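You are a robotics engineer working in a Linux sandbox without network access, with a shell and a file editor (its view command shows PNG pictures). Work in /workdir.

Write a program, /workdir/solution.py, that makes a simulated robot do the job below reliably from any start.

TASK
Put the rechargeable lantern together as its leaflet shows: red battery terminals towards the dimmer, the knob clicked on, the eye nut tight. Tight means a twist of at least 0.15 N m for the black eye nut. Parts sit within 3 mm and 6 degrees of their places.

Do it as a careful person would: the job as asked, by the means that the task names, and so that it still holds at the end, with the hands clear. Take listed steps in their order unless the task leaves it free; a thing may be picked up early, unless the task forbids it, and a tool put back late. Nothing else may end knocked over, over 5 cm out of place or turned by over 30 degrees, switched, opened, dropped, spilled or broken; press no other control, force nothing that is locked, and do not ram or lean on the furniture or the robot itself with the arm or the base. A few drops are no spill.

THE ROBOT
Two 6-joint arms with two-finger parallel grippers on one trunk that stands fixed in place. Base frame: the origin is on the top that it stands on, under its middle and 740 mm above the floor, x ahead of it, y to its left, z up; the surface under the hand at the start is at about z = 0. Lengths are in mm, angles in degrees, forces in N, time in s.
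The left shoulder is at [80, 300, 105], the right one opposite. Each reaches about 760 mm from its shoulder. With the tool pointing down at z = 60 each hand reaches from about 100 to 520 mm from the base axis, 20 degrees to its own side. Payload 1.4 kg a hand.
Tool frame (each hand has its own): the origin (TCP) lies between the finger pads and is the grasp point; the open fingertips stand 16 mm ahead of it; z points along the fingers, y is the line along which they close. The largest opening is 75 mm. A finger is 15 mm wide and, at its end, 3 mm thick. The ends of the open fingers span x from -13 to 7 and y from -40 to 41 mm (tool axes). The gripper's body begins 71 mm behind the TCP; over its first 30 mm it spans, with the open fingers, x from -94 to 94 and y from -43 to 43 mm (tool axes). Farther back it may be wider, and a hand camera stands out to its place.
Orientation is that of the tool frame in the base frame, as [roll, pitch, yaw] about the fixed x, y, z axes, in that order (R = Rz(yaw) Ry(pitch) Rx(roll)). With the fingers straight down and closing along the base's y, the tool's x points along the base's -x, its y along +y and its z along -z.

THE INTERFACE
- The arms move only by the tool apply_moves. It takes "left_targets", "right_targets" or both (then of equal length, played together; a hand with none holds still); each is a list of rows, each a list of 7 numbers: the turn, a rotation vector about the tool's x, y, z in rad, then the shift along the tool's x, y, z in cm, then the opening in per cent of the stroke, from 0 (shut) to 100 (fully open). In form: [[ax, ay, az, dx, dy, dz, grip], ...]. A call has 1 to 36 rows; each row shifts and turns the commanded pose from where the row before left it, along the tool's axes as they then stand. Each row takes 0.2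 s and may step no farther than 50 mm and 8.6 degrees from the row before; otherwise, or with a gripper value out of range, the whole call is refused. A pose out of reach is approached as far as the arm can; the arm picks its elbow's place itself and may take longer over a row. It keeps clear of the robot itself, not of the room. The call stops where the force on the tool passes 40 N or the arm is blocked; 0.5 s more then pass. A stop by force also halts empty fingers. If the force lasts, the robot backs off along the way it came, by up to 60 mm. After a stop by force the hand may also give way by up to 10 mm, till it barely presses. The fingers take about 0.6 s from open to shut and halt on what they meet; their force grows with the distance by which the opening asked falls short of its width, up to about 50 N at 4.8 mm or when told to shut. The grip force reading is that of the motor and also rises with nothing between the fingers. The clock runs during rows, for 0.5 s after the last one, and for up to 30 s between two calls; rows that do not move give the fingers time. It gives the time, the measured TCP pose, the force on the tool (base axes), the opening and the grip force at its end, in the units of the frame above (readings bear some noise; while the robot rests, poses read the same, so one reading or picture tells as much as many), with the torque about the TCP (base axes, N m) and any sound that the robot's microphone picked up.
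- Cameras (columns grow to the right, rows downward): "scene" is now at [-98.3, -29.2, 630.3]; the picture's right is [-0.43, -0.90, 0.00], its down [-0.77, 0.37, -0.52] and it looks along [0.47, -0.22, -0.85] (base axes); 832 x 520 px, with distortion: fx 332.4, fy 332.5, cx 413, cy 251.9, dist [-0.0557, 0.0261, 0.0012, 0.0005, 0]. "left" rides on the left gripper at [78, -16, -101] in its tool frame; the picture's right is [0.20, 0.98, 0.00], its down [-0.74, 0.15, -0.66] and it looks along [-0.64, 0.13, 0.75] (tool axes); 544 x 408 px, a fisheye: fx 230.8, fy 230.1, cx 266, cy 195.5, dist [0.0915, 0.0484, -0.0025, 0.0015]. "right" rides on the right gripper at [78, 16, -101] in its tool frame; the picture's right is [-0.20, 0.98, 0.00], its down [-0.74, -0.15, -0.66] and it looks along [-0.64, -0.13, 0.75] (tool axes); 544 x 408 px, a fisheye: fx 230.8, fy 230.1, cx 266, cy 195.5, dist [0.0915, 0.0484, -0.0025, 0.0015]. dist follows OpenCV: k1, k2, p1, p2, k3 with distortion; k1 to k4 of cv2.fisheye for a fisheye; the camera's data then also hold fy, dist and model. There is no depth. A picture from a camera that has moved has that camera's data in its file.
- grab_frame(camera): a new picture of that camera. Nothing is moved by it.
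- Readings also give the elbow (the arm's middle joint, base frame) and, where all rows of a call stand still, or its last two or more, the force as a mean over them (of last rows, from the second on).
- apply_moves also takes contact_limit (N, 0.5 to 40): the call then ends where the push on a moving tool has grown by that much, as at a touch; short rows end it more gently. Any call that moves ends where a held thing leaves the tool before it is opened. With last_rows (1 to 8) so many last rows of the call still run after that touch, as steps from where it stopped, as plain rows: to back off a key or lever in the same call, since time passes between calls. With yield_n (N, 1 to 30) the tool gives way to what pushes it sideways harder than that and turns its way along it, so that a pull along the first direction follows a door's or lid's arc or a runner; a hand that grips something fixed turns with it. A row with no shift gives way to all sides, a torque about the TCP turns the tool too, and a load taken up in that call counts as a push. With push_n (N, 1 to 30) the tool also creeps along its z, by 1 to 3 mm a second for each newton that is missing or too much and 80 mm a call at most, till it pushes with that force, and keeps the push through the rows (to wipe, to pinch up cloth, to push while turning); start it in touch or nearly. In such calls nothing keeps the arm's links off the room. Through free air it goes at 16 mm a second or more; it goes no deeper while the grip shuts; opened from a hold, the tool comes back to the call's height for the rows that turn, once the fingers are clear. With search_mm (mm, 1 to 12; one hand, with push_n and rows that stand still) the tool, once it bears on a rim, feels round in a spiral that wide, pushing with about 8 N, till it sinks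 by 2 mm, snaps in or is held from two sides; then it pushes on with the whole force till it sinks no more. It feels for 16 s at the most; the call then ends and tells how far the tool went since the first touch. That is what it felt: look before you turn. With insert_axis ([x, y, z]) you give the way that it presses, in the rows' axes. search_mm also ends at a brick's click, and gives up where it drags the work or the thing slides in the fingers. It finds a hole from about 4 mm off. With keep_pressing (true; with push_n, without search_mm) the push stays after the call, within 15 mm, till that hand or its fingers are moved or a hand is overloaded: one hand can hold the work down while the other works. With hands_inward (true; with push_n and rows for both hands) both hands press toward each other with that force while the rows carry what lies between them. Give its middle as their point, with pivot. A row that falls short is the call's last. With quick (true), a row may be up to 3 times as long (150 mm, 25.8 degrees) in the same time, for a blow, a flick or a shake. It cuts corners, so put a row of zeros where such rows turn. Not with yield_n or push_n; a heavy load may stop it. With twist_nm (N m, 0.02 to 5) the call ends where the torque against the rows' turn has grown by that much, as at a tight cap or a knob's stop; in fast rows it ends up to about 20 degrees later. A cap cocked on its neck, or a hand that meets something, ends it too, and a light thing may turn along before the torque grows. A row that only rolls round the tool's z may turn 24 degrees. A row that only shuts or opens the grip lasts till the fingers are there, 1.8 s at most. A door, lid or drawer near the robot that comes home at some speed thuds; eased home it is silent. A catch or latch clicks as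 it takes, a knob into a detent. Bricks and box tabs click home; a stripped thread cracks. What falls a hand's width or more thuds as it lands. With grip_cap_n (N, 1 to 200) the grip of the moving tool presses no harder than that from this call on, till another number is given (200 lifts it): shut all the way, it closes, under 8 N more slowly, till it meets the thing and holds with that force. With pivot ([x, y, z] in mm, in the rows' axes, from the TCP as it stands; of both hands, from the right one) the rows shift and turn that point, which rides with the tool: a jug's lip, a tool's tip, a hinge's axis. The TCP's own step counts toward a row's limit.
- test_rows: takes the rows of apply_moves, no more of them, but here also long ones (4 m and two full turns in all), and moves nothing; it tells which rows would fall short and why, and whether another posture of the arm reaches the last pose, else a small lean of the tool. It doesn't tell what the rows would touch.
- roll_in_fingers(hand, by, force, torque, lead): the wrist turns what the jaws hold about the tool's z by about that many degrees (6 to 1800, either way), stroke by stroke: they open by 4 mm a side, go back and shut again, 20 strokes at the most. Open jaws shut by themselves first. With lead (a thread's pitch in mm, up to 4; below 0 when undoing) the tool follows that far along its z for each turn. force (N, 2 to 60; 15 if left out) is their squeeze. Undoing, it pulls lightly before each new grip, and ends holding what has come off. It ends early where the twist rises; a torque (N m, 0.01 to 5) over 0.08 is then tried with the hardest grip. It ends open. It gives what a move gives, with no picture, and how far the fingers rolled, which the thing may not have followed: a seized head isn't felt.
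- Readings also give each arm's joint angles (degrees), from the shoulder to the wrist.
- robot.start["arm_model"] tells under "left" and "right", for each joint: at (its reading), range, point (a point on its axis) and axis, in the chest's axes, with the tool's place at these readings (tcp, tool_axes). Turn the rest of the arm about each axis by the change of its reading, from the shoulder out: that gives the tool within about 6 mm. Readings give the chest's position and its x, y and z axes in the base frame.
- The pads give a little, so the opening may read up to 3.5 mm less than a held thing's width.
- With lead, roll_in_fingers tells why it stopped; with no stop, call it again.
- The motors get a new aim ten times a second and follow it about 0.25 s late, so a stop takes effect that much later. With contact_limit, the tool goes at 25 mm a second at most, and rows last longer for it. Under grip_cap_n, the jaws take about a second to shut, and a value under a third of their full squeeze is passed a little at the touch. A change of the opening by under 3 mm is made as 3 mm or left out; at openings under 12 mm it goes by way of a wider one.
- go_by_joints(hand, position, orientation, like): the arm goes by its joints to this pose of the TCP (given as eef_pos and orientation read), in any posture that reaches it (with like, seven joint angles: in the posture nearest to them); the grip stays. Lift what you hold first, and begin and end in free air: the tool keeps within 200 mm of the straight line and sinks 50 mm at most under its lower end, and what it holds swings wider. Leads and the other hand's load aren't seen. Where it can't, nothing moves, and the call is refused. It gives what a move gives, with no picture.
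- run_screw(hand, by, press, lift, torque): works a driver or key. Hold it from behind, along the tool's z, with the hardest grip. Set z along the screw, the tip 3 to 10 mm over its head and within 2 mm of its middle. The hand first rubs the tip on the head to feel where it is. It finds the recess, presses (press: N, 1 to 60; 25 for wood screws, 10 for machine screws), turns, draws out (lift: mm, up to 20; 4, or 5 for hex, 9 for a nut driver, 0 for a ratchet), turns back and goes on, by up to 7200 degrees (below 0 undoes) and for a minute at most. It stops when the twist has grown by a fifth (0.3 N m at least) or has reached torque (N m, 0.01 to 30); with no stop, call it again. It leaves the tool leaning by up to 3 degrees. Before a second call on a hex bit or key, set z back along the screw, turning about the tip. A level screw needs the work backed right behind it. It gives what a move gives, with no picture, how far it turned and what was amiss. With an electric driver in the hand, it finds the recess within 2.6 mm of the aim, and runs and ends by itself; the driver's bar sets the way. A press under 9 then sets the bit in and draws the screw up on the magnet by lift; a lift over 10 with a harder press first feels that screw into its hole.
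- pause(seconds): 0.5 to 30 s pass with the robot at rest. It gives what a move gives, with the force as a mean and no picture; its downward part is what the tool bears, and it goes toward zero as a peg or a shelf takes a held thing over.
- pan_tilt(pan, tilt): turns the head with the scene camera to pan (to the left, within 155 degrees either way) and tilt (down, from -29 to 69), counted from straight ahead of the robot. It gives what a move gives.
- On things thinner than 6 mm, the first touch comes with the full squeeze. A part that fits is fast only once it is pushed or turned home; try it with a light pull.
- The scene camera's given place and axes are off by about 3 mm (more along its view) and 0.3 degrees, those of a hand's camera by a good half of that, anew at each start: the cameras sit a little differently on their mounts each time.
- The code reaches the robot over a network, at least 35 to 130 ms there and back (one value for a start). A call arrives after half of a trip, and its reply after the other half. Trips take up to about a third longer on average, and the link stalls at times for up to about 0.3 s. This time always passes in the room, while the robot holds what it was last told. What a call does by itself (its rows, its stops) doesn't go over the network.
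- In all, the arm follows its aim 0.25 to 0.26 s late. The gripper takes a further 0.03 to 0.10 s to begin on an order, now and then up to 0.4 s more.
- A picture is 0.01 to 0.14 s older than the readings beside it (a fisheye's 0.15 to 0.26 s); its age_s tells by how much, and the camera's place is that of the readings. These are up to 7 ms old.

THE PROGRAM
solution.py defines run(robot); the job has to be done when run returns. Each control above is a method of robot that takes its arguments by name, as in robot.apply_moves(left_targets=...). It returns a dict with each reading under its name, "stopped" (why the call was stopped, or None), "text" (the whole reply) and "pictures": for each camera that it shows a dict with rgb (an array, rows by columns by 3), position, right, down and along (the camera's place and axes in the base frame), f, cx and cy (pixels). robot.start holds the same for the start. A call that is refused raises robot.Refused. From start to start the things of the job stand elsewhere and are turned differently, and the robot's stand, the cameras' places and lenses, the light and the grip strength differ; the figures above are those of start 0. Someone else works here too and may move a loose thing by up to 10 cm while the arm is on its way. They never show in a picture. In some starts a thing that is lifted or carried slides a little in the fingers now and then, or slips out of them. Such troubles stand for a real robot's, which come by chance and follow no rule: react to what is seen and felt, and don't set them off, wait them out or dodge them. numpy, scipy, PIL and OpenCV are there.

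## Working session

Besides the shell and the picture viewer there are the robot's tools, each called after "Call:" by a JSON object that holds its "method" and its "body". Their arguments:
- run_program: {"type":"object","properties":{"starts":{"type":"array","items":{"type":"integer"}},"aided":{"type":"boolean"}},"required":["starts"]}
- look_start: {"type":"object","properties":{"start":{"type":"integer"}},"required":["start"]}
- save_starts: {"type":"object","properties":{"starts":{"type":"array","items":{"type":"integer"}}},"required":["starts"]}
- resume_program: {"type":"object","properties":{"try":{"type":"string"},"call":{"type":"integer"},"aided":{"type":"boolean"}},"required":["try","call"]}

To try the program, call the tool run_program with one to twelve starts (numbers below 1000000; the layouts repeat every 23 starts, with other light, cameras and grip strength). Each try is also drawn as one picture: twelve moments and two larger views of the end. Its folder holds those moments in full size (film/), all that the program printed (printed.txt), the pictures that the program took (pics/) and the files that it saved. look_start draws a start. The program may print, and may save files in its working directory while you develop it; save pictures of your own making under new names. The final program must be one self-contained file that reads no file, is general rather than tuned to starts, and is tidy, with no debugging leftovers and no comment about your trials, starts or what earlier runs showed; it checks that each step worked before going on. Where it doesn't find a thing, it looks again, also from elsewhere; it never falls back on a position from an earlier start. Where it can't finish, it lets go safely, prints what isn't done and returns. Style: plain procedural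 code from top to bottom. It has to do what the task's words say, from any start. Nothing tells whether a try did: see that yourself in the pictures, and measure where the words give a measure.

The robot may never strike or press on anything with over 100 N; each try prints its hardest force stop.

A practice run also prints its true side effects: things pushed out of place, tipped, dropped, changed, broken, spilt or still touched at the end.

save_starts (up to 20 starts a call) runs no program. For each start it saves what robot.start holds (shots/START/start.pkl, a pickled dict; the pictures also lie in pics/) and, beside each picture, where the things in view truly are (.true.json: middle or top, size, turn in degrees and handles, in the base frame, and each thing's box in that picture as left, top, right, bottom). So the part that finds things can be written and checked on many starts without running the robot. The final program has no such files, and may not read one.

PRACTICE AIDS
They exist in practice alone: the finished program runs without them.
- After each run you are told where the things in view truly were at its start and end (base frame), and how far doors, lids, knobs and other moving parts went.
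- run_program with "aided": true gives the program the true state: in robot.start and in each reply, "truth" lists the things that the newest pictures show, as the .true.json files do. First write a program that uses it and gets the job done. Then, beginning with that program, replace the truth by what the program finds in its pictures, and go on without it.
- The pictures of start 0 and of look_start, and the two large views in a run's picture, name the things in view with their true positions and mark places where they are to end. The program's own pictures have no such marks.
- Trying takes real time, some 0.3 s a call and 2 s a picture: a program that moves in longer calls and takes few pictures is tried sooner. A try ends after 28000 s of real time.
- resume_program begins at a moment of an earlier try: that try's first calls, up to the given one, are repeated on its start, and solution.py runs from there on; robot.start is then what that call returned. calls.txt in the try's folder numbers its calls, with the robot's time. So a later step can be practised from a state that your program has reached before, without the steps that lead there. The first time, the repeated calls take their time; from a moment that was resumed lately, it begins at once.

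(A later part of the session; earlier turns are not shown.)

```bash
cd /workdir/dev; cat src/60_plan.py src/70_motion.py src/80_look.py
```

```text
# ---------------------------------------------------------------- planning

YAWS = np.arange(0, 360, 10)
TILTS = np.arange(-60, 41, 5)
PAD = np.array([2., 0, 10])
# The ways to hold each kind: height of the fingertips, shift along y, width, the tool's yaws (None for any), a rating.
GRIPS = {
    "base": [(118, 0, 5.8, None, 0)],
    "battery": [(17, 0, 22, (90, 270), 0), (17, 10, 22, (90, 270), -4), (17, -10, 22, (90, 270), -4), (21, 0, 50, (0, 180), -2)],
    "dimmer": [(17, 0, 16, (0, 180), 0), (17, 0, 30, (90, 270), 0), (26.5, 0, 13.5, None, -16)],
    "deck": [(25, 0, 27, None, 0)],
    "knob": [(3.5, 0, 16.8, None, 0)],
    "reflector": [(.6, 0, 44, None, 0)],
    "column": [(42, 0, 23.4, None, 0)],
    "globe": [(64, 0, 50, None, 0)],
    "hood": [(17.5, 0, 28, None, 0)],
    "nut": [(2.5, 0, 28, None, 0)]}
# The turns of a part that leave it the same.
SYMMETRY = {kind: YAWS for kind in GRIPS} | {"base": [0], "battery": [0], "dimmer": [0, 180], "deck": [0]}
# How far above its seat a part begins its way down, and where the fingers may let go.
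LEAD_IN = {name: ROD_TOP + 5 - seat[Z, 3] for name, seat in SEAT.items()}
LEAD_IN.update({"first battery": 45, "second battery": 45, "dimmer": 45, "knob": 28})
LET_GO = {name: 0 for name in PARTS} | {"reflector": 7.5}
NUT_STROKE = 120
EASY = 20  # the rating of a seat that leaves room to spare

dice = np.random.default_rng(1)


def grips_of(kind):
    """The tool's poses in a part's frame, by way, tilt and yaw; the width of each way; and a rating."""
    tool = pointing_down(YAWS, TILTS[:, None])
    drop = -(moved(tool, np.array([(-3, 0, 16), (7.5, 0, 16)]) - PAD)[..., Z]).min(-1)
    poses = np.array([shift(0, along, tips + drop) @ tool @ shift(*-PAD) for tips, along, *_ in GRIPS[kind]])
    allowed = np.array([np.where(np.isin(YAWS, YAWS if yaws is None else yaws), rating, -np.inf) for *_, yaws, rating in GRIPS[kind]])
    return poses, [way[2] for way in GRIPS[kind]], allowed[:, None] - .12 * abs(TILTS + 5)[:, None] - ramp(abs(TILTS), 30, 60)[:, None] * 8


def wide_gap(width):
    return min(75, width + 13)


def rate_path(hand, tools, lifts, gap, solids, own=(), slack=0):
    """How well the arm can lower the tool straight down to each of these poses; -inf where it cannot."""
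    joints = arm_joints(hand, shift(z=np.array(lifts, float)) @ tools[..., None, :, :])
    spare = joint_room(joints - offsets(hand)).min(-1)
    rating = np.full(spare.shape, -np.inf)
    able = (spare > 3 - slack) & (abs(np.diff(joints, axis=-2)).max((-1, -2)) < 50) & (joints[..., 2].min(-1) > 28 - slack)
    if able.any():
        near, low = (value.min(-1) for value in clearance(hand, joints[able], gap, solids, idle=PARKED))
        inner = nearness(hand, joints[able], gap, own).min(-1) if own else 9
        value = 1.5 * np.minimum(near, 14) + np.minimum(spare[able], 9) + 2 * np.minimum(inner, 4)
        rating[able] = np.where((near > 3 - slack) & (low > -1.5) & (inner > -.8 - slack), value, -np.inf)
    return rating


def rate_on_table(hand, name, pose, tools, width):
    """The rating of picking a part up from a pose, or of setting it down there."""
    solids = obstacles(name, *parts_on(name))
    return rate_path(hand, pose @ tools, (0, 14, 32, 55), wide_gap(width), solids, part_solids(name, pose))


def rate_seating(hand, name, base, tools, width, slack=0):
    """The rating of lowering a part into its seat; a far-stretched arm is too soft to do it well."""
    before = list(PARTS)[:list(PARTS).index(name)]
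    own = [piece for part in before for piece in part_solids(part, base @ SEAT[part])]
    lifts = np.linspace(LET_GO[name], LEAD_IN[name], 2 + int(LEAD_IN[name] / 28))
    solids = obstacles(name, *before, *parts_on("base")) + part_solids("base", base)[-1:]
    turns, gap = ((0, NUT_STROKE / 2, -NUT_STROKE / 2), width + 9) if name == "nut" else ((0,), width + 5)
    ratings = [rate_path(hand, base @ SEAT[name] @ turn(Z, degrees) @ tools, lifts, gap, solids, own, slack) for degrees in turns]
    return np.min(ratings, 0) - .1 * max(0, reach_error(hand, base[:3, 3], 0) - 420)


def table_ratings(hand, name, pose):
    poses, widths, _ = grips_of(KIND[name])
    return np.array([rate_on_table(hand, name, pose, tools, width) for tools, width in zip(poses, widths)])


def seat_ratings(hand, name, base):
    """The rating of each grip for seating a part, in the best of the turns that leave it the same."""
    poses, widths, rating = grips_of(KIND[name])
    seating = np.full(rating.shape, -np.inf)
    for way, width in enumerate(widths):
        allowed = np.isfinite(rating[way])
        seating[way][allowed] = rate_seating(hand, name, base, poses[way][allowed], width)
    return rating + np.max([np.roll(seating, degrees // 10, -1) for degrees in SYMMETRY[KIND[name]]], 0)


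def free_spots(name, centre, margin):
    """Places on the table with room for a part, the roomiest and nearest to centre first."""
    places = grid(np.arange(0, 620, 20.), np.arange(-760, 760, 20.), [5])
    space = distance(places, ROBOT_SOLIDS + obstacles(name, *parts_on(name))) - RADIUS[name]
    rating = np.minimum(space, 2.5 * margin) - .25 * centre(places)
    rating[(space < margin) | (table_margin(places) < RADIUS[name] + 40)] = -np.inf
    spots = []
    for index in np.argsort(-rating)[:np.isfinite(rating).sum()]:
        if len(spots) < 10 and all(norm(places[index, :2] - spot[:2, 3]) > 50 for spot in spots):
            spots.append(shift(*places[index, :2]))
    return spots


def best_grip(ratings):
    index = np.unravel_index(ratings.argmax(), ratings.shape)
    return ratings[index], index


def ways_to(name, picks, spot):
    """For each turn of a part at a spot, the best (rating, hand, grip) that brings it there from its pick."""
    ways = [(-np.inf, None, None)] * len(YAWS)
    for hand, pick in picks.items():
        if np.isfinite(pick).any():
            put = table_ratings(hand, name, spot)
            for step in range(len(YAWS)):
                rating, grip = best_grip(pick + np.roll(put, -step, -1))
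                ways[step] = max(ways[step], (rating, hand, grip), key=lambda way: way[0])
    return ways


def pick_ratings(name):
    return {hand: table_ratings(hand, name, located(name)) + grips_of(KIND[name])[2] for hand in HANDS}


def reach_error(hand, places, ideal):
    return abs(norm(places[..., :2] - shoulder(hand)[:2], axis=-1) - ideal)


def plan_part(name, relay_cost):
    """The next move of a part as (hand, grip, goal): into its seat if goal is None, else to a handier spot."""
    picks, plans = pick_ratings(name), []
    seats = {hand: seat_ratings(hand, name, located("base")) for hand in HANDS}
    for hand in HANDS:
        rating, grip = best_grip(picks[hand] - grips_of(KIND[name])[2].clip(-99) + seats[hand])
        plans.append((rating - 6 * (not arms[hand]["calibrated"]), hand, grip, None))
    last = max(HANDS, key=lambda hand: seats[hand].max())
    if max(plan[0] for plan in plans) < seats[last].max() + 38 - relay_cost:
        here = located(name)[:3, 3]
        for spot in free_spots(name, lambda places: reach_error(last, places, 320) + .25 * norm(places - here, axis=1), 22):
            onward = table_ratings(last, name, spot)
            for step, (rating, hand, grip) in enumerate(ways_to(name, picks, spot)):
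                second = (np.roll(onward, -step, -1) + seats[last]).max()
                plans.append((second + min(0, rating - 62) - relay_cost, hand, grip, spot @ turn(Z, YAWS[step])))
            if max(plan[0] for plan in plans) > seats[last].max() + 30 - relay_cost:
                break
    rating, *plan = max(plans, key=lambda plan: plan[0])
    if not np.isfinite(rating):
        raise Trouble(f"no way to bring the {name} to its seat")
    return plan


def plan_rest(hand, name):
    """A free place and turn in which a hand can set down what it holds."""
    here, tools = located(name)[:3, 3], turn(Z, YAWS) @ inv(held_pose(hand, name))
    for spot in free_spots(name, lambda places: reach_error(hand, places, 320) + .25 * norm(places - here, axis=1), 22):
        ratings = rate_path(hand, spot @ tools, (0, 14, 32, 55), arms[hand]["gap"] + 7, obstacles())
        if np.isfinite(ratings.max()):
            return spot @ turn(Z, YAWS[ratings.argmax()])
    raise Trouble(f"there is no room to set the {name} down")


def workability(base):
    """How well the hardest part can be seated on a base at this pose."""
    hand, worst = min(HANDS, key=lambda hand: reach_error(hand, base[:3, 3], 320)), np.inf
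    for name in ("deck", "nut", "reflector", "column", "knob", "dimmer", "first battery", "second battery"):
        worst = min(worst, seat_ratings(hand, name, base).max())
        if worst == -np.inf:
            break
    return worst


def plan_base():
    """The move (hand, grip, goal) that brings the base to where all seats are in easy reach, or None if it is there."""
    here = located("base")
    best, plan = workability(here) + 10, None
    if best > 10 + EASY:
        return None
    picks = pick_ratings("base")

    def remoteness(places):
        return np.min([reach_error(hand, places, 320) + 90 * (not arms[hand]["calibrated"]) for hand in HANDS], 0) \
            + .2 * norm(places - here[:3, 3], axis=1)

    for spot in free_spots("base", remoteness, 15):
        ways = ways_to("base", picks, spot)
        steps = [step for step in np.argsort(abs((YAWS - heading(here) + 180) % 360 - 180)) if ways[step][0] > 40]
        for step in steps[:9:4]:
            rating = workability(spot @ turn(Z, YAWS[step]))
            if rating > best:
                best, plan = rating, (*ways[step][1:], spot @ turn(Z, YAWS[step]))
        if best > EASY + 5:
            break
    return plan


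def joint_path(knots, step):
    lengths = np.r_[0, np.cumsum(abs(np.diff(knots, axis=0) * [1, 1, .8, .5, .5, .4]).max(1) + 1e-6)]
    along = np.linspace(0, lengths[-1], 2 + int(lengths[-1] / step))
    return np.array([np.interp(along, lengths, column) for column in np.transpose(knots)]).T


def held_pose(hand, name):
    return inv(true_tool(hand)) @ located(name)


def route(hand, goal):
    """The knots of a way in joint space that keeps hand and load high, clear of things and about level."""
    start, gap, held = true_joints(hand), arms[hand]["gap"], parts_on(hand)
    load = load_balls(held[0], held_pose(hand, held[0])) if held else NO_LOAD
    upright = inv(true_tool(hand))[:3, Z]
    solids = obstacles()
    least = np.minimum(np.minimum(*clearance(hand, np.array([start, goal]), gap, solids, load)) - 1, 8)

    def costs(choices, step):
        paths = [joint_path(np.array([start, *vias, goal]), step) for vias in choices]
        joints = np.concatenate(paths)
        near, low = clearance(hand, joints, gap, solids, load)
        need = np.minimum(8, np.minimum(*[end + .7 * abs(joints - at).max(1) for end, at in zip(least, (start, goal))]))
        lean = np.degrees(np.arccos((tool_pose(hand, joints)[:, Z, :3] @ upright).clip(-1, 1))) * bool(held)
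        cost = 1 + 6 * ramp(near, 45, 0) ** 2 + 1.5 * ramp(low, 110, 20) + (lean / (10 if "base" in held else 25)) ** 2
        cost += 300 * (joint_room(joints - offsets(hand)) < -2)
        cost += 300 * (np.minimum(near, low) < need) * (1 + (need - np.minimum(near, low)) / 20)
        pieces = np.split(cost, np.cumsum([len(path) for path in paths])[:-1])
        return np.array([(piece.mean() * norm(np.diff(path, axis=0), axis=1).sum(), piece.max()) for piece, path in zip(pieces, paths)])

    straight = np.array([.7 * start + .3 * goal, .3 * start + .7 * goal])
    if costs([straight], .7)[0, 1] < (300 if abs(goal - start).max() < 12 else 2.5):
        return np.array([start, goal])
    lifted = [np.array([start, goal]) + [0, -a, -b, c, 0, 0] for a, b, c in grid([0, 12, 30], [0, 15], [0, 20])]
    for step, spread, rounds in ((3, 12, 4), (1.5, 30, 8), (1.5, 60, 12)):
        choices = np.array([straight] + lifted)
        for attempt in range(rounds):
            choices = choices.clip(JOINT_LOW + 2 + offsets(hand), JOINT_HIGH - 2 + offsets(hand)).clip([-180, -90, 28, -90, 0, -180])
            best = choices[costs(choices, step)[:, 0].argmin()]
            choices = best + dice.normal(size=(16, 2, 6)) * np.linspace(0, spread * (1 - attempt / rounds), 16)[:, None, None]
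        if costs([best], .7)[0, 1] < 300:
            return np.array([start, *best, goal])
    raise Trouble(f"no free way for the {hand} hand")


def viewpoints(hand, target, avoid=()):
    """Postures from which the hand's camera looks down on a place, the best first."""
    yaw, tilt, away = grid(np.arange(0, 360, 15), [-55, -40, -25, -12, 0, 12, 25], [80, 120, 170]).T
    joints = arm_joints(hand, shift(*target) @ pointing_down(yaw, tilt) @ shift(-12, 0, -away))
    able = (joint_room(joints - offsets(hand)) > 4) & (joints[:, 2] > 30)
    if not able.any():
        return []
    joints, tilt, away = joints[able], tilt[able], away[able]
    near = np.minimum(*clearance(hand, joints, arms[hand]["gap"], obstacles()))
    rating = np.minimum(near, 50) - .5 * abs(tilt) - .1 * away - .12 * abs(joints - true_joints(hand)).max(1)
    for earlier in avoid:
        rating -= 40 * ramp(norm(joints - earlier, axis=1), 110, 0)
    order = np.argsort(-rating)
    return list(joints[order[near[order] > (16 if arms[hand]["calibrated"] else 32)]])
# ---------------------------------------------------------------- moving the arms

STIFFNESS = np.array([80., 80, 80, 10, 10, 10])  # N m per radian
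FRICTION = np.array([.28, .6, .48, .35, .4, .32])  # degrees by which a joint trails its command

link = {"heard": ""}  # the robot, its last reply, and the sounds since they were last asked for


def read_pose(reply, hand):
    pose = shift(*reply[hand + "_eef_pos"])
    pose[:3, :3] = Rotation.from_euler("xyz", reply[hand + "_orientation"], degrees=True).as_matrix()
    return pose


def connect(robot):
    link.update(robot=robot, reply=robot.start)
    for hand in HANDS:
        tool, gap = read_pose(robot.start, hand), robot.start[hand + "_finger_gap"]
        arms[hand] = {"joints": arm_joints(hand, tool), "gap": gap, "command": tool, "opening": min(100, gap / .75),
                      "lead": np.array([-FRICTION, FRICTION]), "errors": np.zeros(18), "calibrated": False, "barred": [],
                      "mount": inv(tool) @ camera_pose(robot.start["pictures"][hand])}
        doubt(hand, ARM_SPREAD)
        align_camera(hand, robot.start["pictures"][hand])


def ask(control, **arguments):
    try:
        return getattr(link["robot"], control)(**arguments)
    except link["robot"].Refused as refusal:
        raise Trouble(f"the robot refused {control}: {refusal}")


def call(control, **arguments):
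    reply = link["reply"] = ask(control, **arguments)
    for hand in HANDS:
        note_joints(hand, read_pose(reply, hand))
        arms[hand]["gap"] = reply[hand + "_finger_gap"]
    link["heard"] += str(reply.get("heard") or "")
    return reply


def picture(camera):
    return ask("grab_frame", camera=camera)["pictures"][camera]


def commanded(hand):
    return arm_joints(hand, arms[hand]["command"])


def rows_through(hand, poses):
    steps = untwist(inv(poses[:-1]) @ poses[1:])
    rows = np.c_[np.radians(steps[:, 3:]), steps[:, :3] / 10, np.full(len(steps), arms[hand]["opening"])]
    return {hand + "_targets": rows.tolist()}


def falls_short(hand, poses, reply):
    """Whether the robot says that a row is out of its reach; the first such posture is barred from now on."""
    row = re.search(r"(?:out of reach|would fall short).*?row (\d+)", reply["text"])
    if row:
        arms[hand]["barred"].append(arm_joints(hand, poses[int(row[1])]) + offsets(hand))
    return bool(row)


def passable(hand, path):
    """Asks the robot whether the arm can go through these true joint angles."""
    joints = path[np.int32(np.linspace(0, len(path) - 1, 36))] - offsets(hand)
    poses = np.r_[[arms[hand]["command"]], tool_pose(hand, joints.clip(JOINT_LOW + .2, JOINT_HIGH - .2))]
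    return not falls_short(hand, poses, ask("test_rows", **rows_through(hand, poses)))


def play(hand, joints, **options):
    """Commands these joint angles row by row; returns whether the robot went through them all."""
    arm, poses = arms[hand], [arms[hand]["command"]]
    for before, after in zip([commanded(hand), *joints], joints):
        after = np.clip(after, JOINT_LOW + .2, JOINT_HIGH - .2)
        step = untwist(inv(poses[-1]) @ tool_pose(hand, after))
        pieces = 1 + int(max(norm(step[:3]) / 40, norm(step[3:]) / 7))
        poses += list(tool_pose(hand, np.linspace(before, after, pieces + 1)[1:]))
    for first in range(0, len(poses) - 1, 36):
        chunk = np.array(poses[first:first + 37])
        reply = call("apply_moves", **rows_through(hand, chunk), **options)
        if falls_short(hand, chunk, reply) or reply["stopped"]:
            arm["command"] = tool_pose(hand, arm["joints"] + arm["lead"].mean(0) * (not reply["stopped"]))
            return False
        arm["command"] = chunk[-1]
    return True


def set_gap(hand, gap, **options):
    arms[hand]["opening"] = float(np.clip(gap / .75, 0, 100))
    play(hand, [commanded(hand)] * (7 if options else 2), **options)


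def follow(hand, path, free=True):
    """Takes the arm through true joint angles, leading each joint by its friction, which free moves measure."""
    arm, commands = arms[hand], []
    start = at = arm["joints"]
    lead, way = commanded(hand) - at, np.zeros(6)
    for goal in np.array(path) - offsets(hand):
        moving = abs(goal - at) > .025
        way, at = np.where(moving, np.sign(goal - at), way), np.where(moving, goal, at)
        lead = np.where(way == 0, lead, np.where(way > 0, arm["lead"][1], arm["lead"][0]))
        commands.append(at + lead)
    if not play(hand, commands + commands[-1:]):
        raise Trouble(f"the {hand} hand was stopped: {link['reply']['stopped'] or 'out of reach'}")
    if free:
        missed = ((at - arm["joints"]) * abs(way)).clip(-1, 1)
        shared = np.where(abs(at - start) > 3, 1, .35)
        arm["lead"] += missed * [np.where(way < 0, .9, shared), np.where(way > 0, .9, shared)]
        width = np.clip(arm["lead"][1] - arm["lead"][0], FRICTION, 4 * FRICTION)
        arm["lead"] = arm["lead"].mean(0).clip(-2.5, 2.5) + np.array([-width, width]) / 2


def eased(count):
    share = np.arange(1, count + 1) / count
    return share * share * (3 - 2 * share)


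def travel(hand, goal, descent=0):
    """Takes the arm to a posture from which the tool can then go straight down by so much."""
    onward = arm_joints(hand, shift(z=np.linspace(0, -descent, 2 + int(descent))) @ tool_pose(hand, goal))
    for _ in range(3):
        path = joint_path(route(hand, goal), .25)
        if passable(hand, np.r_[path[::4], onward]):
            rows = 4 + len(path) // (13 if parts_on(hand) else 17)
            return follow(hand, path[np.int32(np.round(eased(rows) * (len(path) - 1)))])
        if abs(onward - arms[hand]["barred"][-1]).max(1).min() < 2:
            break
    raise Trouble(f"the {hand} arm would meet the robot")


def line_to(hand, start, goal, step=6):
    """The joint angles along a straight line of the tool."""
    way = untwist(inv(start) @ goal)
    shares = eased(1 + int(1.5 * max(norm(way[:3]), 3 * norm(way[3:])) / step))
    joints = arm_joints(hand, start @ twist(shares[:, None] * way))
    if joint_room(joints - offsets(hand)).min() < -1.5:
        raise Trouble(f"the {hand} hand cannot reach that far")
    return joints


def glide(hand, goal, step=9, free=True):
    follow(hand, line_to(hand, true_tool(hand), goal, step), free)


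def settle(hand, goal, within, point=(0, 0, 10)):
    """Brings a point of the tool to within so much of where it has to be."""
    for _ in range(4):
        error = untwist(inv(goal @ shift(*point)) @ true_tool(hand) @ shift(*point))
        if norm(error[:3]) < within and norm(error[3:]) < .25 + within / 2:
            return
        glide(hand, goal)


def strain(hand, joints, newtons):
    """How far the commands must run ahead of these postures for the pads to press straight down."""
    heights = (tool_pose(hand, joints[..., None, :] + np.r_[np.zeros((1, 6)), 1e-3 * np.eye(6)]) @ shift(*PAD))[..., Z, 3]
    return -newtons * np.degrees(np.degrees(heights[..., 1:] - heights[..., :1])) / STIFFNESS


def press_along(hand, path, newtons, **options):
    """Takes the arm through true joint angles while it presses down; returns whether it went all the way."""
    way, lead = (np.gradient(path, axis=0) / .1).clip(-1, 1), arms[hand]["lead"]
    commands = path - offsets(hand) + lead.mean(0) + way * (lead[1] - lead[0]) / 2 + strain(hand, path, newtons)
    return play(hand, commands, **options)


def relax(hand):
    play(hand, np.linspace(commanded(hand), arms[hand]["joints"] + arms[hand]["lead"].mean(0), 4)[1:])
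# ---------------------------------------------------------------- looking

def sweep(pans):
    views = []
    for pan in pans:
        call("pan_tilt", pan=pan, tilt=56)
        views.append(scene_view(picture("scene")))
    find_room(views)
    return views


def park(hand, swing=PARKED[0], lean=PARKED[1]):
    """Folds an arm up high, swung about that far inward from straight ahead."""
    postures = grid(np.arange(-130, 31, 10.), [-50, -35, -15, 10, 25], [50, 70, 90], [80], [90], [0])
    postures = postures[joint_room(postures) > 4]
    near, low = clearance(hand, postures, 75, obstacles())
    out = norm(tool_pose(hand, postures)[:, :2, 3] - shoulder(hand)[:2], axis=1)
    rating = 2 * np.minimum(near, 50) + np.minimum(low, 210) - .2 * out - abs(postures[:, :2] - [swing, lean]).sum(1)
    for posture in postures[np.argsort(-rating)[:4]]:
        if abs(posture - true_joints(hand)).max() < 6:
            return
        try:
            return travel(hand, posture)
        except Trouble:
            continue


def survey(names, found=()):
    """Finds parts with the head camera, with the arms held now this way and now that; returns those that never show."""
    views, found = [], list(found)
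    for attempt, (swing, lean) in enumerate([(-120, 10), (-10, 25), (-70, -50), (20, -35)]):
        for hand in HANDS:
            park(hand, swing, lean)
        views = views[-3:] + sweep((-50, 0, 50) if attempt < 2 else (-85, -30, 25, 80))
        found += [find for view in views[3 * (attempt > 0):] for find in candidates(view, names)]
        missing = choose_parts(found, names)
        if not missing:
            break
    find_clutter(views)
    return missing


def look(hand, name):
    """Takes a picture and fits the named part and others near by; returns whether that one showed."""
    view, body = hand_view(hand, picture(hand)), things[name]["on"] or name
    shown = sight(view, body) or sight(view, body, far=True)
    if name != body:
        shown = refine(view, name, 5)
    for part in sorted(parts_on(None), key=lambda part: -RADIUS[part]):
        if part != body and in_view(view, part):
            sight(view, part)
    for part in parts_on("base"):
        if part != name and in_view(view, part) and not carried_with("base"):
            refine(view, part)
    return shown


def examine(hand, name):
    """Looks at a part from above: from several sides if the arm is new or the part's turn is not plain."""
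    visited, sightings = [], 0
    needed = 1 if arms[hand]["calibrated"] else 5
    while len(visited) < needed + 3:
        for posture in viewpoints(hand, middle(name), visited)[:3]:
            try:
                travel(hand, posture)
                break
            except Trouble:
                continue
        visited.append(true_joints(hand))
        sightings += look(hand, name)
        if sightings >= needed and (things[name]["turn known"] or len(SYMMETRY[KIND[name]]) > 2):
            arms[hand]["calibrated"] = True
            return True
    return False
```

```bash
cd /workdir/dev; cat lg; cat mv.py; cat t4.py; cat ov.py; cat tr.py; python3 mv.py 020_start47 020_start48 020_start50 020_start56 020_start65 020_start66; ls ../runs/020_start47; ls ../runs/020_start47/pics | wc -l; ls ../shots | tr '\n' ' '
```

```text
#!/bin/bash
# lg run_start [from to] : log without the routine lines
d=$(ls -d /workdir/runs/$(printf %03d $((10#${1%%_*})))_* | head -1); [[ $1 == *_* ]] && d=/workdir/runs/$(printf %03d $((10#${1%%_*})))_start${1#*_}
awk -v a=${2:-0} -v b=${3:-99999} '{n=substr($0,2,4)+0} n>=a && n<=b' $d/log.txt | grep -v -E "${SKIP:-glide|sink|park\(|-> True $|look\(|travel\(.*miss|sight\(.*-> True|set_gap.*force 0|^  File|^ |locate\(|back_off|examine\(|place_part\(|approach_seat\(|seat\(}" | sed 's/-> None//; s/  */ /g; s/ t=[0-9]*$//' | cut -c1-${W:-170}
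from ov import *
import sys
from scipy.optimize import linear_sum_assignment as lsa
# things whose true place changed while they were far from both hands, and true slides of held things
KN = dict(base='base', battery='battery', dimmer='switch', deck='deck', knob='knob', reflector='reflector', column='column', globe='globe', hood='hood', nut='eye nut')
for r in sys.argv[1:]:
    d=load(r); last={}
    print('==',r)
    for n,k,kw,c in d['calls']:
        t=c.get('truth')
        if not t or 'left_eef_pos' not in c: continue
        cnt={}
        for x in t: cnt.setdefault(x['name'],[]).append(x)
        for name,xs in cnt.items():
            old=last.setdefault(name,[])
            P=[np.array(x['centre'],float) for x in xs]
            if len(P)>len(old) or len(P)<len(old):
                if len(P)>len(old): last[name]=[[p,n,999] for p in P]
                continue
            i,j=lsa(np.array([[norm(p-o[0]) for o in old] for p in P]))
            for a,b in zip(i,j):
                p,x=P[a],xs[a]; near=min(norm(p-np.array(c[h+'_eef_pos'])) for h in HANDS); dist=norm(p-old[b][0])
                if dist>6 and near>(130 if 'base' in name else 75): print(n,name,old[b][0],'(call',old[b][1],') ->',p,x['yaw'],x['tilt'],'near',round(old[b][2]),round(near))
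                old[b]=[p,n,near]
from util import *
import sys
def setup(s):
    fake_init(pickle.load(open(f'/workdir/shots/{s}/start.pkl','rb')))
    tr=layout(s); lf=([p for k,p in tr if k=='leaflet']+[shift(1500,0)@turn(Z,-90)])[0]
    for h in HANDS: arms[h]['calibrated']=h=='right'
    table=lf@shift(0,-300); room.update(table=table,half=np.array([1000,400. if lf[0,3]<1400 else 2000]),clutter=[])
    room['fixed']=[solid(*(table@shift(y=900))[:2,3],2000,heading(table),3000,500),solid(*(lf@shift(y=-31))[:2,3],142,heading(lf),218,70,rise=2),solid(*(lf@shift(y=70))[:2,3],270,heading(lf),215,32)]
    left=list(PARTS)
    for k,p in tr:
        n=next((n for n in left if KIND[n]==k),None)
        if n: assume_on_table(n,p,1,1); left.remove(n)
    return left
if __name__=='__main__':
  for s in map(int,sys.argv[1:]):
    left=setup(s); t0=time.time()
    if 'base' in left: print(s,'no base'); continue
    b=located('base'); w=workability(b); p=plan_base()
    o=f"{s} miss{left} base {b[:2,3].round()} r {[int(norm(b[:2,3]-shoulder(h)[:2])) for h in HANDS]} w {w:.0f}"
    if p: o+=f" -> {p[0]} {p[2][:2,3]} turn {heading(inv(b)@p[2]):.0f} w {workability(p[2]):.0f}"; things['base']['pose']=p[2]
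    o+=f' {time.time()-t0:.0f}s |'
    for n in list(PARTS)[1:]:
        if n in left: continue
        k=[]
        try:
            for _ in range(4):
                h,g,goal=plan_part(n,10); k.append(h[0]+str(TILTS[g[1]]))
                if goal is None: break
                things[n]['pose']=goal
            else: k.append('LOOP')
        except Trouble: k.append('FAIL')
        o+=f" {n[:3]}:"+'>'.join(k); assume(n,'base',SEAT[n],[1]*6)
    print(o,f'{time.time()-t0:.0f}s',flush=True)
from util import *
import sys,copy,os
STATE=('arms','things','room','table_shades','mistakes','covariance')
def restore(s):
    s=copy.deepcopy(s)
    for k in s:
        g=getattr(L,k)
        if isinstance(g,dict): g.clear(); g.update(s[k])
        else: g[:]=s[k]
    for a in arms.values(): a.setdefault('barred',[])
    for k in ('fixed','clutter'):
        if k in room: room[k]=[p if len(p)==10 else solid(p[0],p[1],p[7],*p[2:7],p[8]) for p in room[k]]
_c={}
def rdir(run):
    if '_' in str(run) and '/' not in str(run): a,b=run.split('_'); return f'/workdir/runs/{int(a):03d}_start{b}'
    return run if '/' in str(run) else sorted(glob.glob(f'/workdir/runs/{int(run):03d}_*'))[0]
def load(run):
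    d=rdir(run)
    if d not in _c: _c[d]=pickle.load(open(d+'/dev.pkl','rb'))
    return _c[d]
def grabs(run): return [c for c in load(run)['calls'] if c[1]=='grab_frame']
def pic(run,n):
    g=grabs(run); k=[c[0] for c in g].index(n); c=g[k]; cam=c[2]['camera']
    fs=sorted((f for f in glob.glob(rdir(run)+'/pics/*.png') if not os.path.basename(f).startswith('000')),key=lambda f:int(os.path.basename(f).split('_')[0]))
    f=fs[k+len(fs)-len(g)]; assert cam in f,(f,cam,len(fs),len(g))
    return cam,{**c[3]['pic'],'rgb':cv2.imread(f)[...,::-1].copy()},c[3]['state']
def view_at(run,n):
    cam,p,s=pic(run,n); restore(s)
    return scene_view(p) if cam=='scene' else hand_view(cam,p)
def edges(im,view,name,k,col=(255,255,0),local=None):
    local=inv(view['pose'])@located(name) if local is None else local
    try: pts=outline(view,shape_of(name),local,neighbours(view,name))[0]
    except Exception as e: return
    for u,v in (pixels(view,moved(local,pts))+.5)*k: cv2.circle(im,(int(u),int(v)),0 if k<3 else 1,col,-1)
def overlay(view,names=None,k=2,centre=None,size=None,gain=1):
    im=cv2.resize(np.uint8((view['rgb']*float(gain)).clip(0,255)),None,fx=k,fy=k,interpolation=cv2.INTER_CUBIC)
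    for n in (things if names is None else names):
        c=moved(inv(view['pose']),middle(n)[None])[0]
        if c[2]>0: edges(im,view,n,k,(0,255,255) if things[n]['on'] in HANDS else (255,255,0))
    if centre is not None:
        u,v=pixels(view,moved(inv(view['pose']),middle(centre)[None]))[0]*k
        im=cv2.getRectSubPix(im,(size*k,size*k),(float(int(u)),float(int(v))))
    return im
def save(ims,cols,f='/workdir/tmp/o.png',labels=None):
    h=max(i.shape[0] for i in ims); w=max(i.shape[1] for i in ims); rows=-(-len(ims)//cols)
    M=np.zeros((h*rows,w*cols,3),np.uint8)
    for j,i in enumerate(ims):
        y,x=j//cols*h,j%cols*w; M[y:y+i.shape[0],x:x+i.shape[1]]=i
        if labels: cv2.putText(M,str(labels[j]),(x+3,y+14),0,.5,(255,255,255),1)
    cv2.imwrite(f,M[...,::-1])
def diag(view,name,k=4,size=120,gain=1.2,refit=5,local=None,centre=None):
    local=inv(view['pose'])@located(name) if local is None else local; r=None
    if refit:
        r=fit(view,name,local,refit); local=r['local'] if r else local
    im=cv2.resize(np.uint8((view['rgb']*float(gain)).clip(0,255)),None,fx=k,fy=k,interpolation=cv2.INTER_CUBIC)
    pts,out,sides,rim=outline(view,shape_of(name),local,neighbours(view,name))
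    if len(pts):
        uv=pixels(view,moved(local,pts)); off,sure=find_edges(view,uv,out,sides,2)
        for p,o,f,s,sd in zip(uv,out,off,sure,sides.T):
            plain=COLOUR[sd[0]]!=COLOUR[sd[1]]
            col=(0,0,255) if s<(.25 if plain else .08) else (255,0,255) if abs(f)>1 else (0,255,0) if plain else (0,255,255)
            a=(p+.5)*k; b=(p+o*f*(s>.05)+.5)*k
            cv2.line(im,tuple(np.int32(a).tolist()),tuple(np.int32(b).tolist()),col,1); cv2.circle(im,tuple(np.int32(a).tolist()),1,col,-1)
    c=np.array([[0,0,HEIGHT[name]/2]]) if centre is None else np.array([centre])
    u,v=pixels(view,moved(local,c))[0]*k
    im=cv2.getRectSubPix(im,(size*k,size*k),(float(int(u)),float(int(v))))
    cv2.putText(im,f"{name} q{r['quality']:.2f} s{r['surprise']:.0f}" if r else name,(60,14),0,.5,(255,255,0),1)
    return im
if __name__=='__main__':
    # ov.py run centre|- size k n...
    run,centre,size,k=sys.argv[1],sys.argv[2].replace('_',' '),int(sys.argv[3]),int(sys.argv[4]); ns=[int(x) for x in sys.argv[5:]]
    gain=float(os.environ.get('GAIN',1))
    ims=[overlay(view_at(run,n),[] if os.environ.get('RAW') else None,k,None if centre=='-' else centre,size,gain) for n in ns]
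    save(ims,max(1,min(len(ims),1500//ims[0].shape[1])),labels=ns)
from ov import *
import sys
# tr.py run from to word... : true poses as they change
r,a,b=sys.argv[1],int(sys.argv[2]),int(sys.argv[3]); last=None
for n,k,kw,c in load(r)['calls']:
    t=c.get('truth')
    if t and a<=n<=b:
        s=[(x['name'][-6:],*[int(v) for v in x['centre']],int(x['yaw']),x['tilt'],x['foot_top_z'][0]) for x in t if any(w in x['name'] for w in sys.argv[4:])]
        if s!=last: print(n,k[:5],*s, [c.get(h+'_finger_gap') for h in HANDS])
        last=s
calls.txt
film.png
log.txt
printed.txt
solution.py
0
0 1 10 11 12 13 14 15 16 17 18 19 2 20 21 22 3 4 5 6 7 8 9 Traceback (most recent call last):
  File "/workdir/dev/mv.py", line 7, in <module>
    d=load(r); last={}
  File "/workdir/dev/ov.py", line 19, in load
    if d not in _c: _c[d]=pickle.load(open(d+'/dev.pkl','rb'))
                                      ~~~~^^^^^^^^^^^^^^^^^^^
FileNotFoundError: [Errno 2] No such file or directory: '/workdir/runs/020_startstart47/dev.pkl'
ls: cannot access '../runs/020_start47/pics': No such file or directory
```

```bash
cd /workdir/dev; W=200 ./lg 20_48 100 260
```

```text
[ 101] refine(right,first battery,5) -> True q0.74 s1 [26.1 3.36 4.71] tilt [-0.08 -0.01]
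[ 101] -> True errors [-0.96 0.17 0.12 0.76 -0.82 -4.44] [ 0.05 -0.29 -1.19 0.01 -0.06 -0.07]
[ 101] TRUTH [('tern base', [381.0, -195.0, 79.0], -138.0, 0, [0.0, 159.0]), ('e battery', [486.0, -279.0, 17.0], 77.0, 0, [0.0, 35.0]), ('e battery', [364.0, -214.0, 23.0], -138.0, 1, [5.0, 40.0])]
[ 103] refine(right,first battery) -> True q0.73 s1 [26.03 3.3 4.83] tilt [-0.1 0.21]
[ 103] -> True errors [-0.87 0.14 0.28 0.65 -0.85 -4.43] [-0.01 -0.58 -1.84 -0.02 -0.07 -0.06]
[ 103] plan_part(second battery,10)
[ 103] -> (right,(3,11,18),<300.0,-80.0,0.0,10>) tilt -5
[ 103] pick(right,second battery,(3,11,18))
[ 106] refine(right,first battery) -> True q0.73 s1 [26.02 3.28 4.88] tilt [-0.18 0.41]
[ 108] settle(right,<483.5,-282.9,62.5,-103>,1.5) err [-0.02 0.53 0.46] [ 0.15 0.09 -0.27]
[ 109] refine(right,first battery) -> True q0.82 s1 [26.04 3.25 4.84] tilt [-0.28 0.56]
[ 113] settle(right,<483.4,-283.0,37.4,-103>,0.7) err [0.67 0.63 0.59] [ 0.25 -0.06 -0.12]
[ 114] refine(right,second battery,6) -> True q0.83 s7 <483.2,-284.0,-0.2,77>
[ 115] set_gap(right,0){'grip_cap_n': 35} gap 49.6 force 32.3
[ 117] check_hold(right,second battery) -> True q0.85 s2 d[-0.53 0.37 -0.57 0.05 -0.55 0.06] held [ 5.2 0.37 38.06] mid [ 478.39 -285.09 62.94] yaw 77 tilt 1.1 TRUE [481.0, -279.0, 63.0] 77.0 1
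[ 117] put_down(right,second battery,<300.0,-80.0,0.0,10>)
[ 119] check_hold(right,second battery) -> True q0.82 s0 d[ 0.03 -0.01 -0.17 0.05 -0.17 0.03] held [ 5.19 0.35 38.23] mid [299.95 -79.48 73.98] yaw 10 tilt 0.3 TRUE [302.0, -77.0, 72.0] 11.0 0
[ 121] settle(right,<302.3,-79.9,44.5,-170>,1.5) err [-0.45 -0.02 -0.17] [ 0.07 -0.01 -0.03]
[ 122] release(right,second battery,None,<300.0,-80.0,0.0,10>,55)
[ 125] -> False 
[ 127] refine(right,first battery) -> True q0.82 s2 [25.98 3.1 4.75] tilt [-0.29 0.67]
[ 127] -> True errors [-0.78 0.15 0.28 0.7 -0.78 -4.38] [ 0.08 -0.81 -1.98 -0.03 -0.09 -0.05]
[ 127] plan_part(second battery,24)
[ 127] -> (right,(1,14,27),None) tilt 10
[ 127] pick(right,second battery,(1,14,27))
[ 133] settle(right,<299.2,-66.6,58.3,-80>,1.5) err [-0.87 0.07 -0.91] [-0.4 0.2 -0.17]
[ 138] settle(right,<299.1,-66.7,33.3,-80>,0.7) err [ 0.4 -0.1 -0.13] [ 0.1 -0.11 -0.23]
[ 139] refine(right,second battery,6) -> True q0.96 s3 <301.5,-80.2,0.0,10>
[ 140] set_gap(right,0){'grip_cap_n': 35} gap 21.7 force 32.1
[ 142] check_hold(right,second battery) -> True q0.84 s1 d[ 0.32 -0.04 0.38 -0.06 -0.38 -0.13] held [ 8.76 -0.32 34.11] mid [300.92 -80.41 70.79] yaw 11 tilt 0.3 TRUE [302.0, -78.0, 70.0] 11.0 0
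[ 145] check_hold(right,second battery) -> True q0.73 s1 d[ 0.16 -0.02 0.12 -0.08 -0.29 -0.04] held [ 8.8 -0.49 33.99] mid [ 400.45 -186.69 67.91] yaw -139 tilt 0.8 TRUE [404.0, -183.0, 68.0] -139.0 1
[ 146] refine(right,first battery) -> True q0.65 s1 [25.94 3.08 4.65] tilt [-0.21 0.68]
[ 146] -> 0.0 
[ 147] settle(right,<409.4,-195.3,50.6,131>,1.5,[9, 0, 34]) err [-0.13 -0.8 0.81] [ 0.25 -0.09 -0.02]
[ 148] refine(right,second battery) -> True q0.75 s11 d[-0.37 -0.01 0.27 0.03 0.4 -0. ] [ 8.85 0.84 35.72]
[ 148] refine(right,base) -> True q0.74 s6 <378.2,-199.5,0.1,-139>
[ 152] settle(right,<409.3,-195.3,49.4,131>,0.8,[9, 0, 34]) err [0.95 0.27 2.32] [-0.11 -0.06 -0.12]
[ 153] feel_in(right,second battery,<409.3,-195.3,36.4,131>,10,False)
[ 158] -> <409.3,-195.3,36.4,131> 
[ 159] -> 0.0 
[ 159] release(right,second battery,base,<-26.0,3.0,4.5,0>,45)
[ 164] refine(right,second battery,5) -> True q0.88 s7 [-26.82 3.15 5.32] tilt [0.64 0.02]
[ 164] refine(right,first battery) -> True q0.98 s2 [25.96 3.19 4.62] tilt [-0.23 0.53]
[ 164] -> True errors [-0.81 0.24 0.21 0.66 -0.75 -4.41] [-0.12 -0.98 -1.85 -0.04 -0.1 -0.05]
[ 164] TRUTH [('tern base', [381.0, -195.0, 79.0], -138.0, 0, [0.0, 159.0]), ('e battery', [402.0, -180.0, 24.0], -138.0, 0, [7.0, 41.0]), ('e battery', [364.0, -214.0, 23.0], -137.0, 1, [5.0, 40.0])]
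[ 166] refine(right,first battery) -> True q0.63 s1 [25.94 3.18 4.59] tilt [-0.2 0.5]
[ 166] refine(right,second battery) -> True q0.52 s1 [-26.91 3.15 5.19] tilt [ 0.72 -0.07]
[ 166] -> True errors [-0.78 0.22 0.17 0.7 -0.73 -4.34] [-0.05 -0.97 -1.58 -0.03 -0.09 -0.05]
[ 166] plan_part(dimmer,10)
[ 166] -> (right,(1,4,27),None) tilt -40
[ 166] pick(right,dimmer,(1,4,27))
[ 170] settle(right,<192.7,-143.3,59.1,-47>,1.5) err [ 0.99 -0.26 -0.22] [0.07 0.1 0.02]
[ 175] settle(right,<192.7,-143.3,34.1,-47>,0.7) err [ 0.56 0.09 -0.15] [ 0.05 0.23 -0.21]
[ 176] refine(right,dimmer,6) -> True q0.85 s13 <189.4,-139.7,0.0,43>
[ 177] set_gap(right,0){'grip_cap_n': 35} gap 29.1 force 30.8
[ 179] check_hold(right,dimmer) -> True q0.91 s4 d[-0.44 -0.27 -0.36 -0.68 0.58 -0.15] held [17.31 0.44 29.23] mid [ 187.87 -139.65 81.13] yaw 43 tilt 0.9 TRUE [190.0, -137.0, 81.0] 43.0 0
[ 182] check_hold(right,dimmer) -> True q0.87 s0 d[ 0.03 0.17 -0.04 0.12 0.08 -0.1 ] held [17.2 0.41 29.37] mid [ 352.01 -167.74 77.82] yaw -139 tilt 0.8 TRUE [353.0, -164.0, 78.0] -138.0 1
[ 183] refine(right,first battery) -> True q0.53 s0 [25.94 3.19 4.57] tilt [-0.2 0.5]
[ 183] refine(right,second battery) -> True q0.77 s2 [-26.9 3.21 5.07] tilt [0.73 0.17]
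[ 183] -> 0.0 
[ 185] settle(right,<349.1,-166.1,51.6,132>,1.5,[17, 0, 30]) err [ 0.59 0.6 -0.99] [ 0.01 -0.02 0.24]
[ 186] refine(right,dimmer) -> True q0.71 s0 d[ 0.08 0.09 -0.05 0.08 -0.07 -0.01] [17.03 1.26 31.13]
[ 186] refine(right,base) -> True q0.86 s1 <378.1,-199.1,0.1,-139>
[ 190] settle(right,<349.0,-166.0,50.7,132>,0.8,[17, 0, 30]) err [ 0.4 -0.21 0.66] [0.15 0.13 0.38]
[ 191] feel_in(right,dimmer,<349.0,-166.0,37.7,132>,10,False)
[ 200] -> <348.6,-165.6,37.7,132> 
[ 201] -> 0.0 
[ 201] release(right,dimmer,base,<0.0,-38.0,4.0,0>,45)
[ 206] refine(right,dimmer,5) -> True q0.88 s1 [ -0.09 -37.72 4.57] tilt [-0.11 0.14]
[ 206] refine(right,first battery) -> True q0.69 s1 [25.98 3.18 4.58] tilt [-0.23 0.5 ]
[ 206] refine(right,second battery) -> True q0.77 s0 [-26.91 3.23 5.12] tilt [0.75 0.13]
[ 206] -> True errors [-0.75 0.23 0.18 0.68 -0.65 -4.3 ] [ 0.15 -0.92 -1.53 -0.08 -0.1 -0.05]
[ 206] TRUTH [('tern base', [381.0, -195.0, 79.0], -138.0, 0, [0.0, 159.0]), ('er switch', [356.0, -166.0, 31.0], -138.0, 0, [4.0, 58.0])]
[ 219] -> True errors [ 1.73 -0.1 -0.01 -1.93 0.54 -1.14] [-2.07 -0.98 -0.64 -0.03 -0.15 0.03]
[ 219] plan_part(deck,10)
[ 219] -> (left,(0,1,23),None) tilt -55
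[ 219] pick(left,deck,(0,1,23))
[ 223] settle(left,<277.7,171.3,65.3,-158>,1.5) err [1. 0.21 0.7 ] [-0.05 -0.17 -0.44]
[ 228] settle(left,<277.9,172.0,40.3,-158>,0.7) err [-0.93 -1.07 -0.8 ] [0.04 0.3 0.34]
[ 229] refine(left,deck,6) -> True q0.91 s1 <284.3,174.5,0.0,-29>
[ 230] set_gap(left,0){'grip_cap_n': 35} gap 27.0 force 32.0
[ 232] check_hold(left,deck) -> True q0.86 s2 d[ 0.08 -1.02 0.21 -0.15 -0.14 -0.23] held [25.64 -0.92 28.7 ] mid [283.99 175.43 69.5 ] yaw -29 tilt 0.3 TRUE [279.0, 182.0, 69.0] -22.0 0
[ 234] check_hold(left,deck) -> True q0.91 s1 d[-0.1 -0.22 0.02 -0.03 0.07 -0.52] held [25.76 -0.99 28.5 ] mid [330.65 -96.93 177.99] yaw -139 tilt 1.1 TRUE [332.0, -90.0, 175.0] -132.0 2
[ 235] refine(left,first battery) -> True q0.52 s0 [25.98 3.19 4.6 ] tilt [-0.21 0.48]
[ 235] refine(left,second battery) -> True q0.61 s4 [-26.82 3.21 5.32] tilt [0.77 0.16]
[ 235] refine(left,dimmer) -> True q0.76 s1 [ -0.01 -37.73 4.8 ] tilt [-0.07 0.17]
[ 236] -> 0.0 
[ 240] settle(left,<380.6,-193.2,178.1,91>,1.5,[26, -1, 28]) err [-0.17 -2.31 3.84] [-0.14 -0.65 0.36]
[ 241] refine(left,deck) -> True q0.93 s1 d[-0.06 -0.08 0.01 -0. 0.04 -0.26] [27.94 -0.11 28.87]
[ 241] refine(left,base) -> True q0.62 s1 <379.9,-201.2,0.1,-139>
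[ 245] settle(left,<380.6,-193.3,177.1,91>,0.8,[26, -1, 28]) err [ 0.92 -1.14 2.52] [-0.33 -0.55 0.34]
[ 246] feel_in(left,deck,<380.6,-193.3,61.1,91>,113,False)
```

```bash
cd /workdir; ls runs/*/dev.pkl 2>/dev/null | xargs ls -la | head -40; du -sh runs; grep -n "TRUTH" runs/020_start48/log.txt | cut -c1-20; head -5 runs/020_start48/calls.txt | cut -c1-200; tail -3 runs/020_start48/calls.txt | cut -c1-200; nproc; free -g
```

```text
-rw-r--r-- 1 agent agent  2208927 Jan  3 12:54 runs/011_start23/dev.pkl
-rw-r--r-- 1 agent agent  4780790 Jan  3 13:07 runs/012_start23/dev.pkl
-rw-r--r-- 1 agent agent   319124 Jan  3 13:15 runs/013_start23/dev.pkl
-rw-r--r-- 1 agent agent  1335426 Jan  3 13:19 runs/014_start23/dev.pkl
-rw-r--r-- 1 agent agent  4391997 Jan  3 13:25 runs/015_start23/dev.pkl
-rw-r--r-- 1 agent agent  4069356 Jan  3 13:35 runs/016_start23/dev.pkl
-rw-r--r-- 1 agent agent  4935631 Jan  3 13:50 runs/017_start23/dev.pkl
-rw-r--r-- 1 agent agent  2038840 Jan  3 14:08 runs/018_start23/dev.pkl
-rw-r--r-- 1 agent agent  3459704 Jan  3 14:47 runs/019_start23/dev.pkl
-rw-r--r-- 1 agent agent 23451552 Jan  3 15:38 runs/020_start48/dev.pkl
-rw-r--r-- 1 agent agent 23599121 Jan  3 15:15 runs/020_start50/dev.pkl
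-rw-r--r-- 1 agent agent 10950889 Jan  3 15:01 runs/020_start56/dev.pkl
-rw-r--r-- 1 agent agent 19834007 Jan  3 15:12 runs/020_start65/dev.pkl
-rw-r--r-- 1 agent agent  1947271 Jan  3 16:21 runs/021_start23/dev.pkl
270M	runs
49:[  28] TRUTH [('t
184:[ 101] TRUTH [('
309:[ 164] TRUTH [('
388:[ 206] TRUTH [('
531:[ 341] TRUTH [('
600:[ 385] TRUTH [('
861:[ 555] TRUTH [('
936:[ 604] TRUTH [('
1022:[ 645] TRUTH [(
1099:[ 694] TRUTH [(
1246:[ 998] TRUTH [(
1 1.7 s pan_tilt
2 1.8 s grab_frame
3 3.6 s pan_tilt
4 3.7 s grab_frame
5 5.4 s pan_tilt
998 1595.9 s grab_frame
999 1603.9 s apply_moves
1000 1605.1 s apply_moves
2
               total        used        free      shared  buff/cache   available
Mem:               3           0           3           0           0           3
Swap:              0           0           0
```

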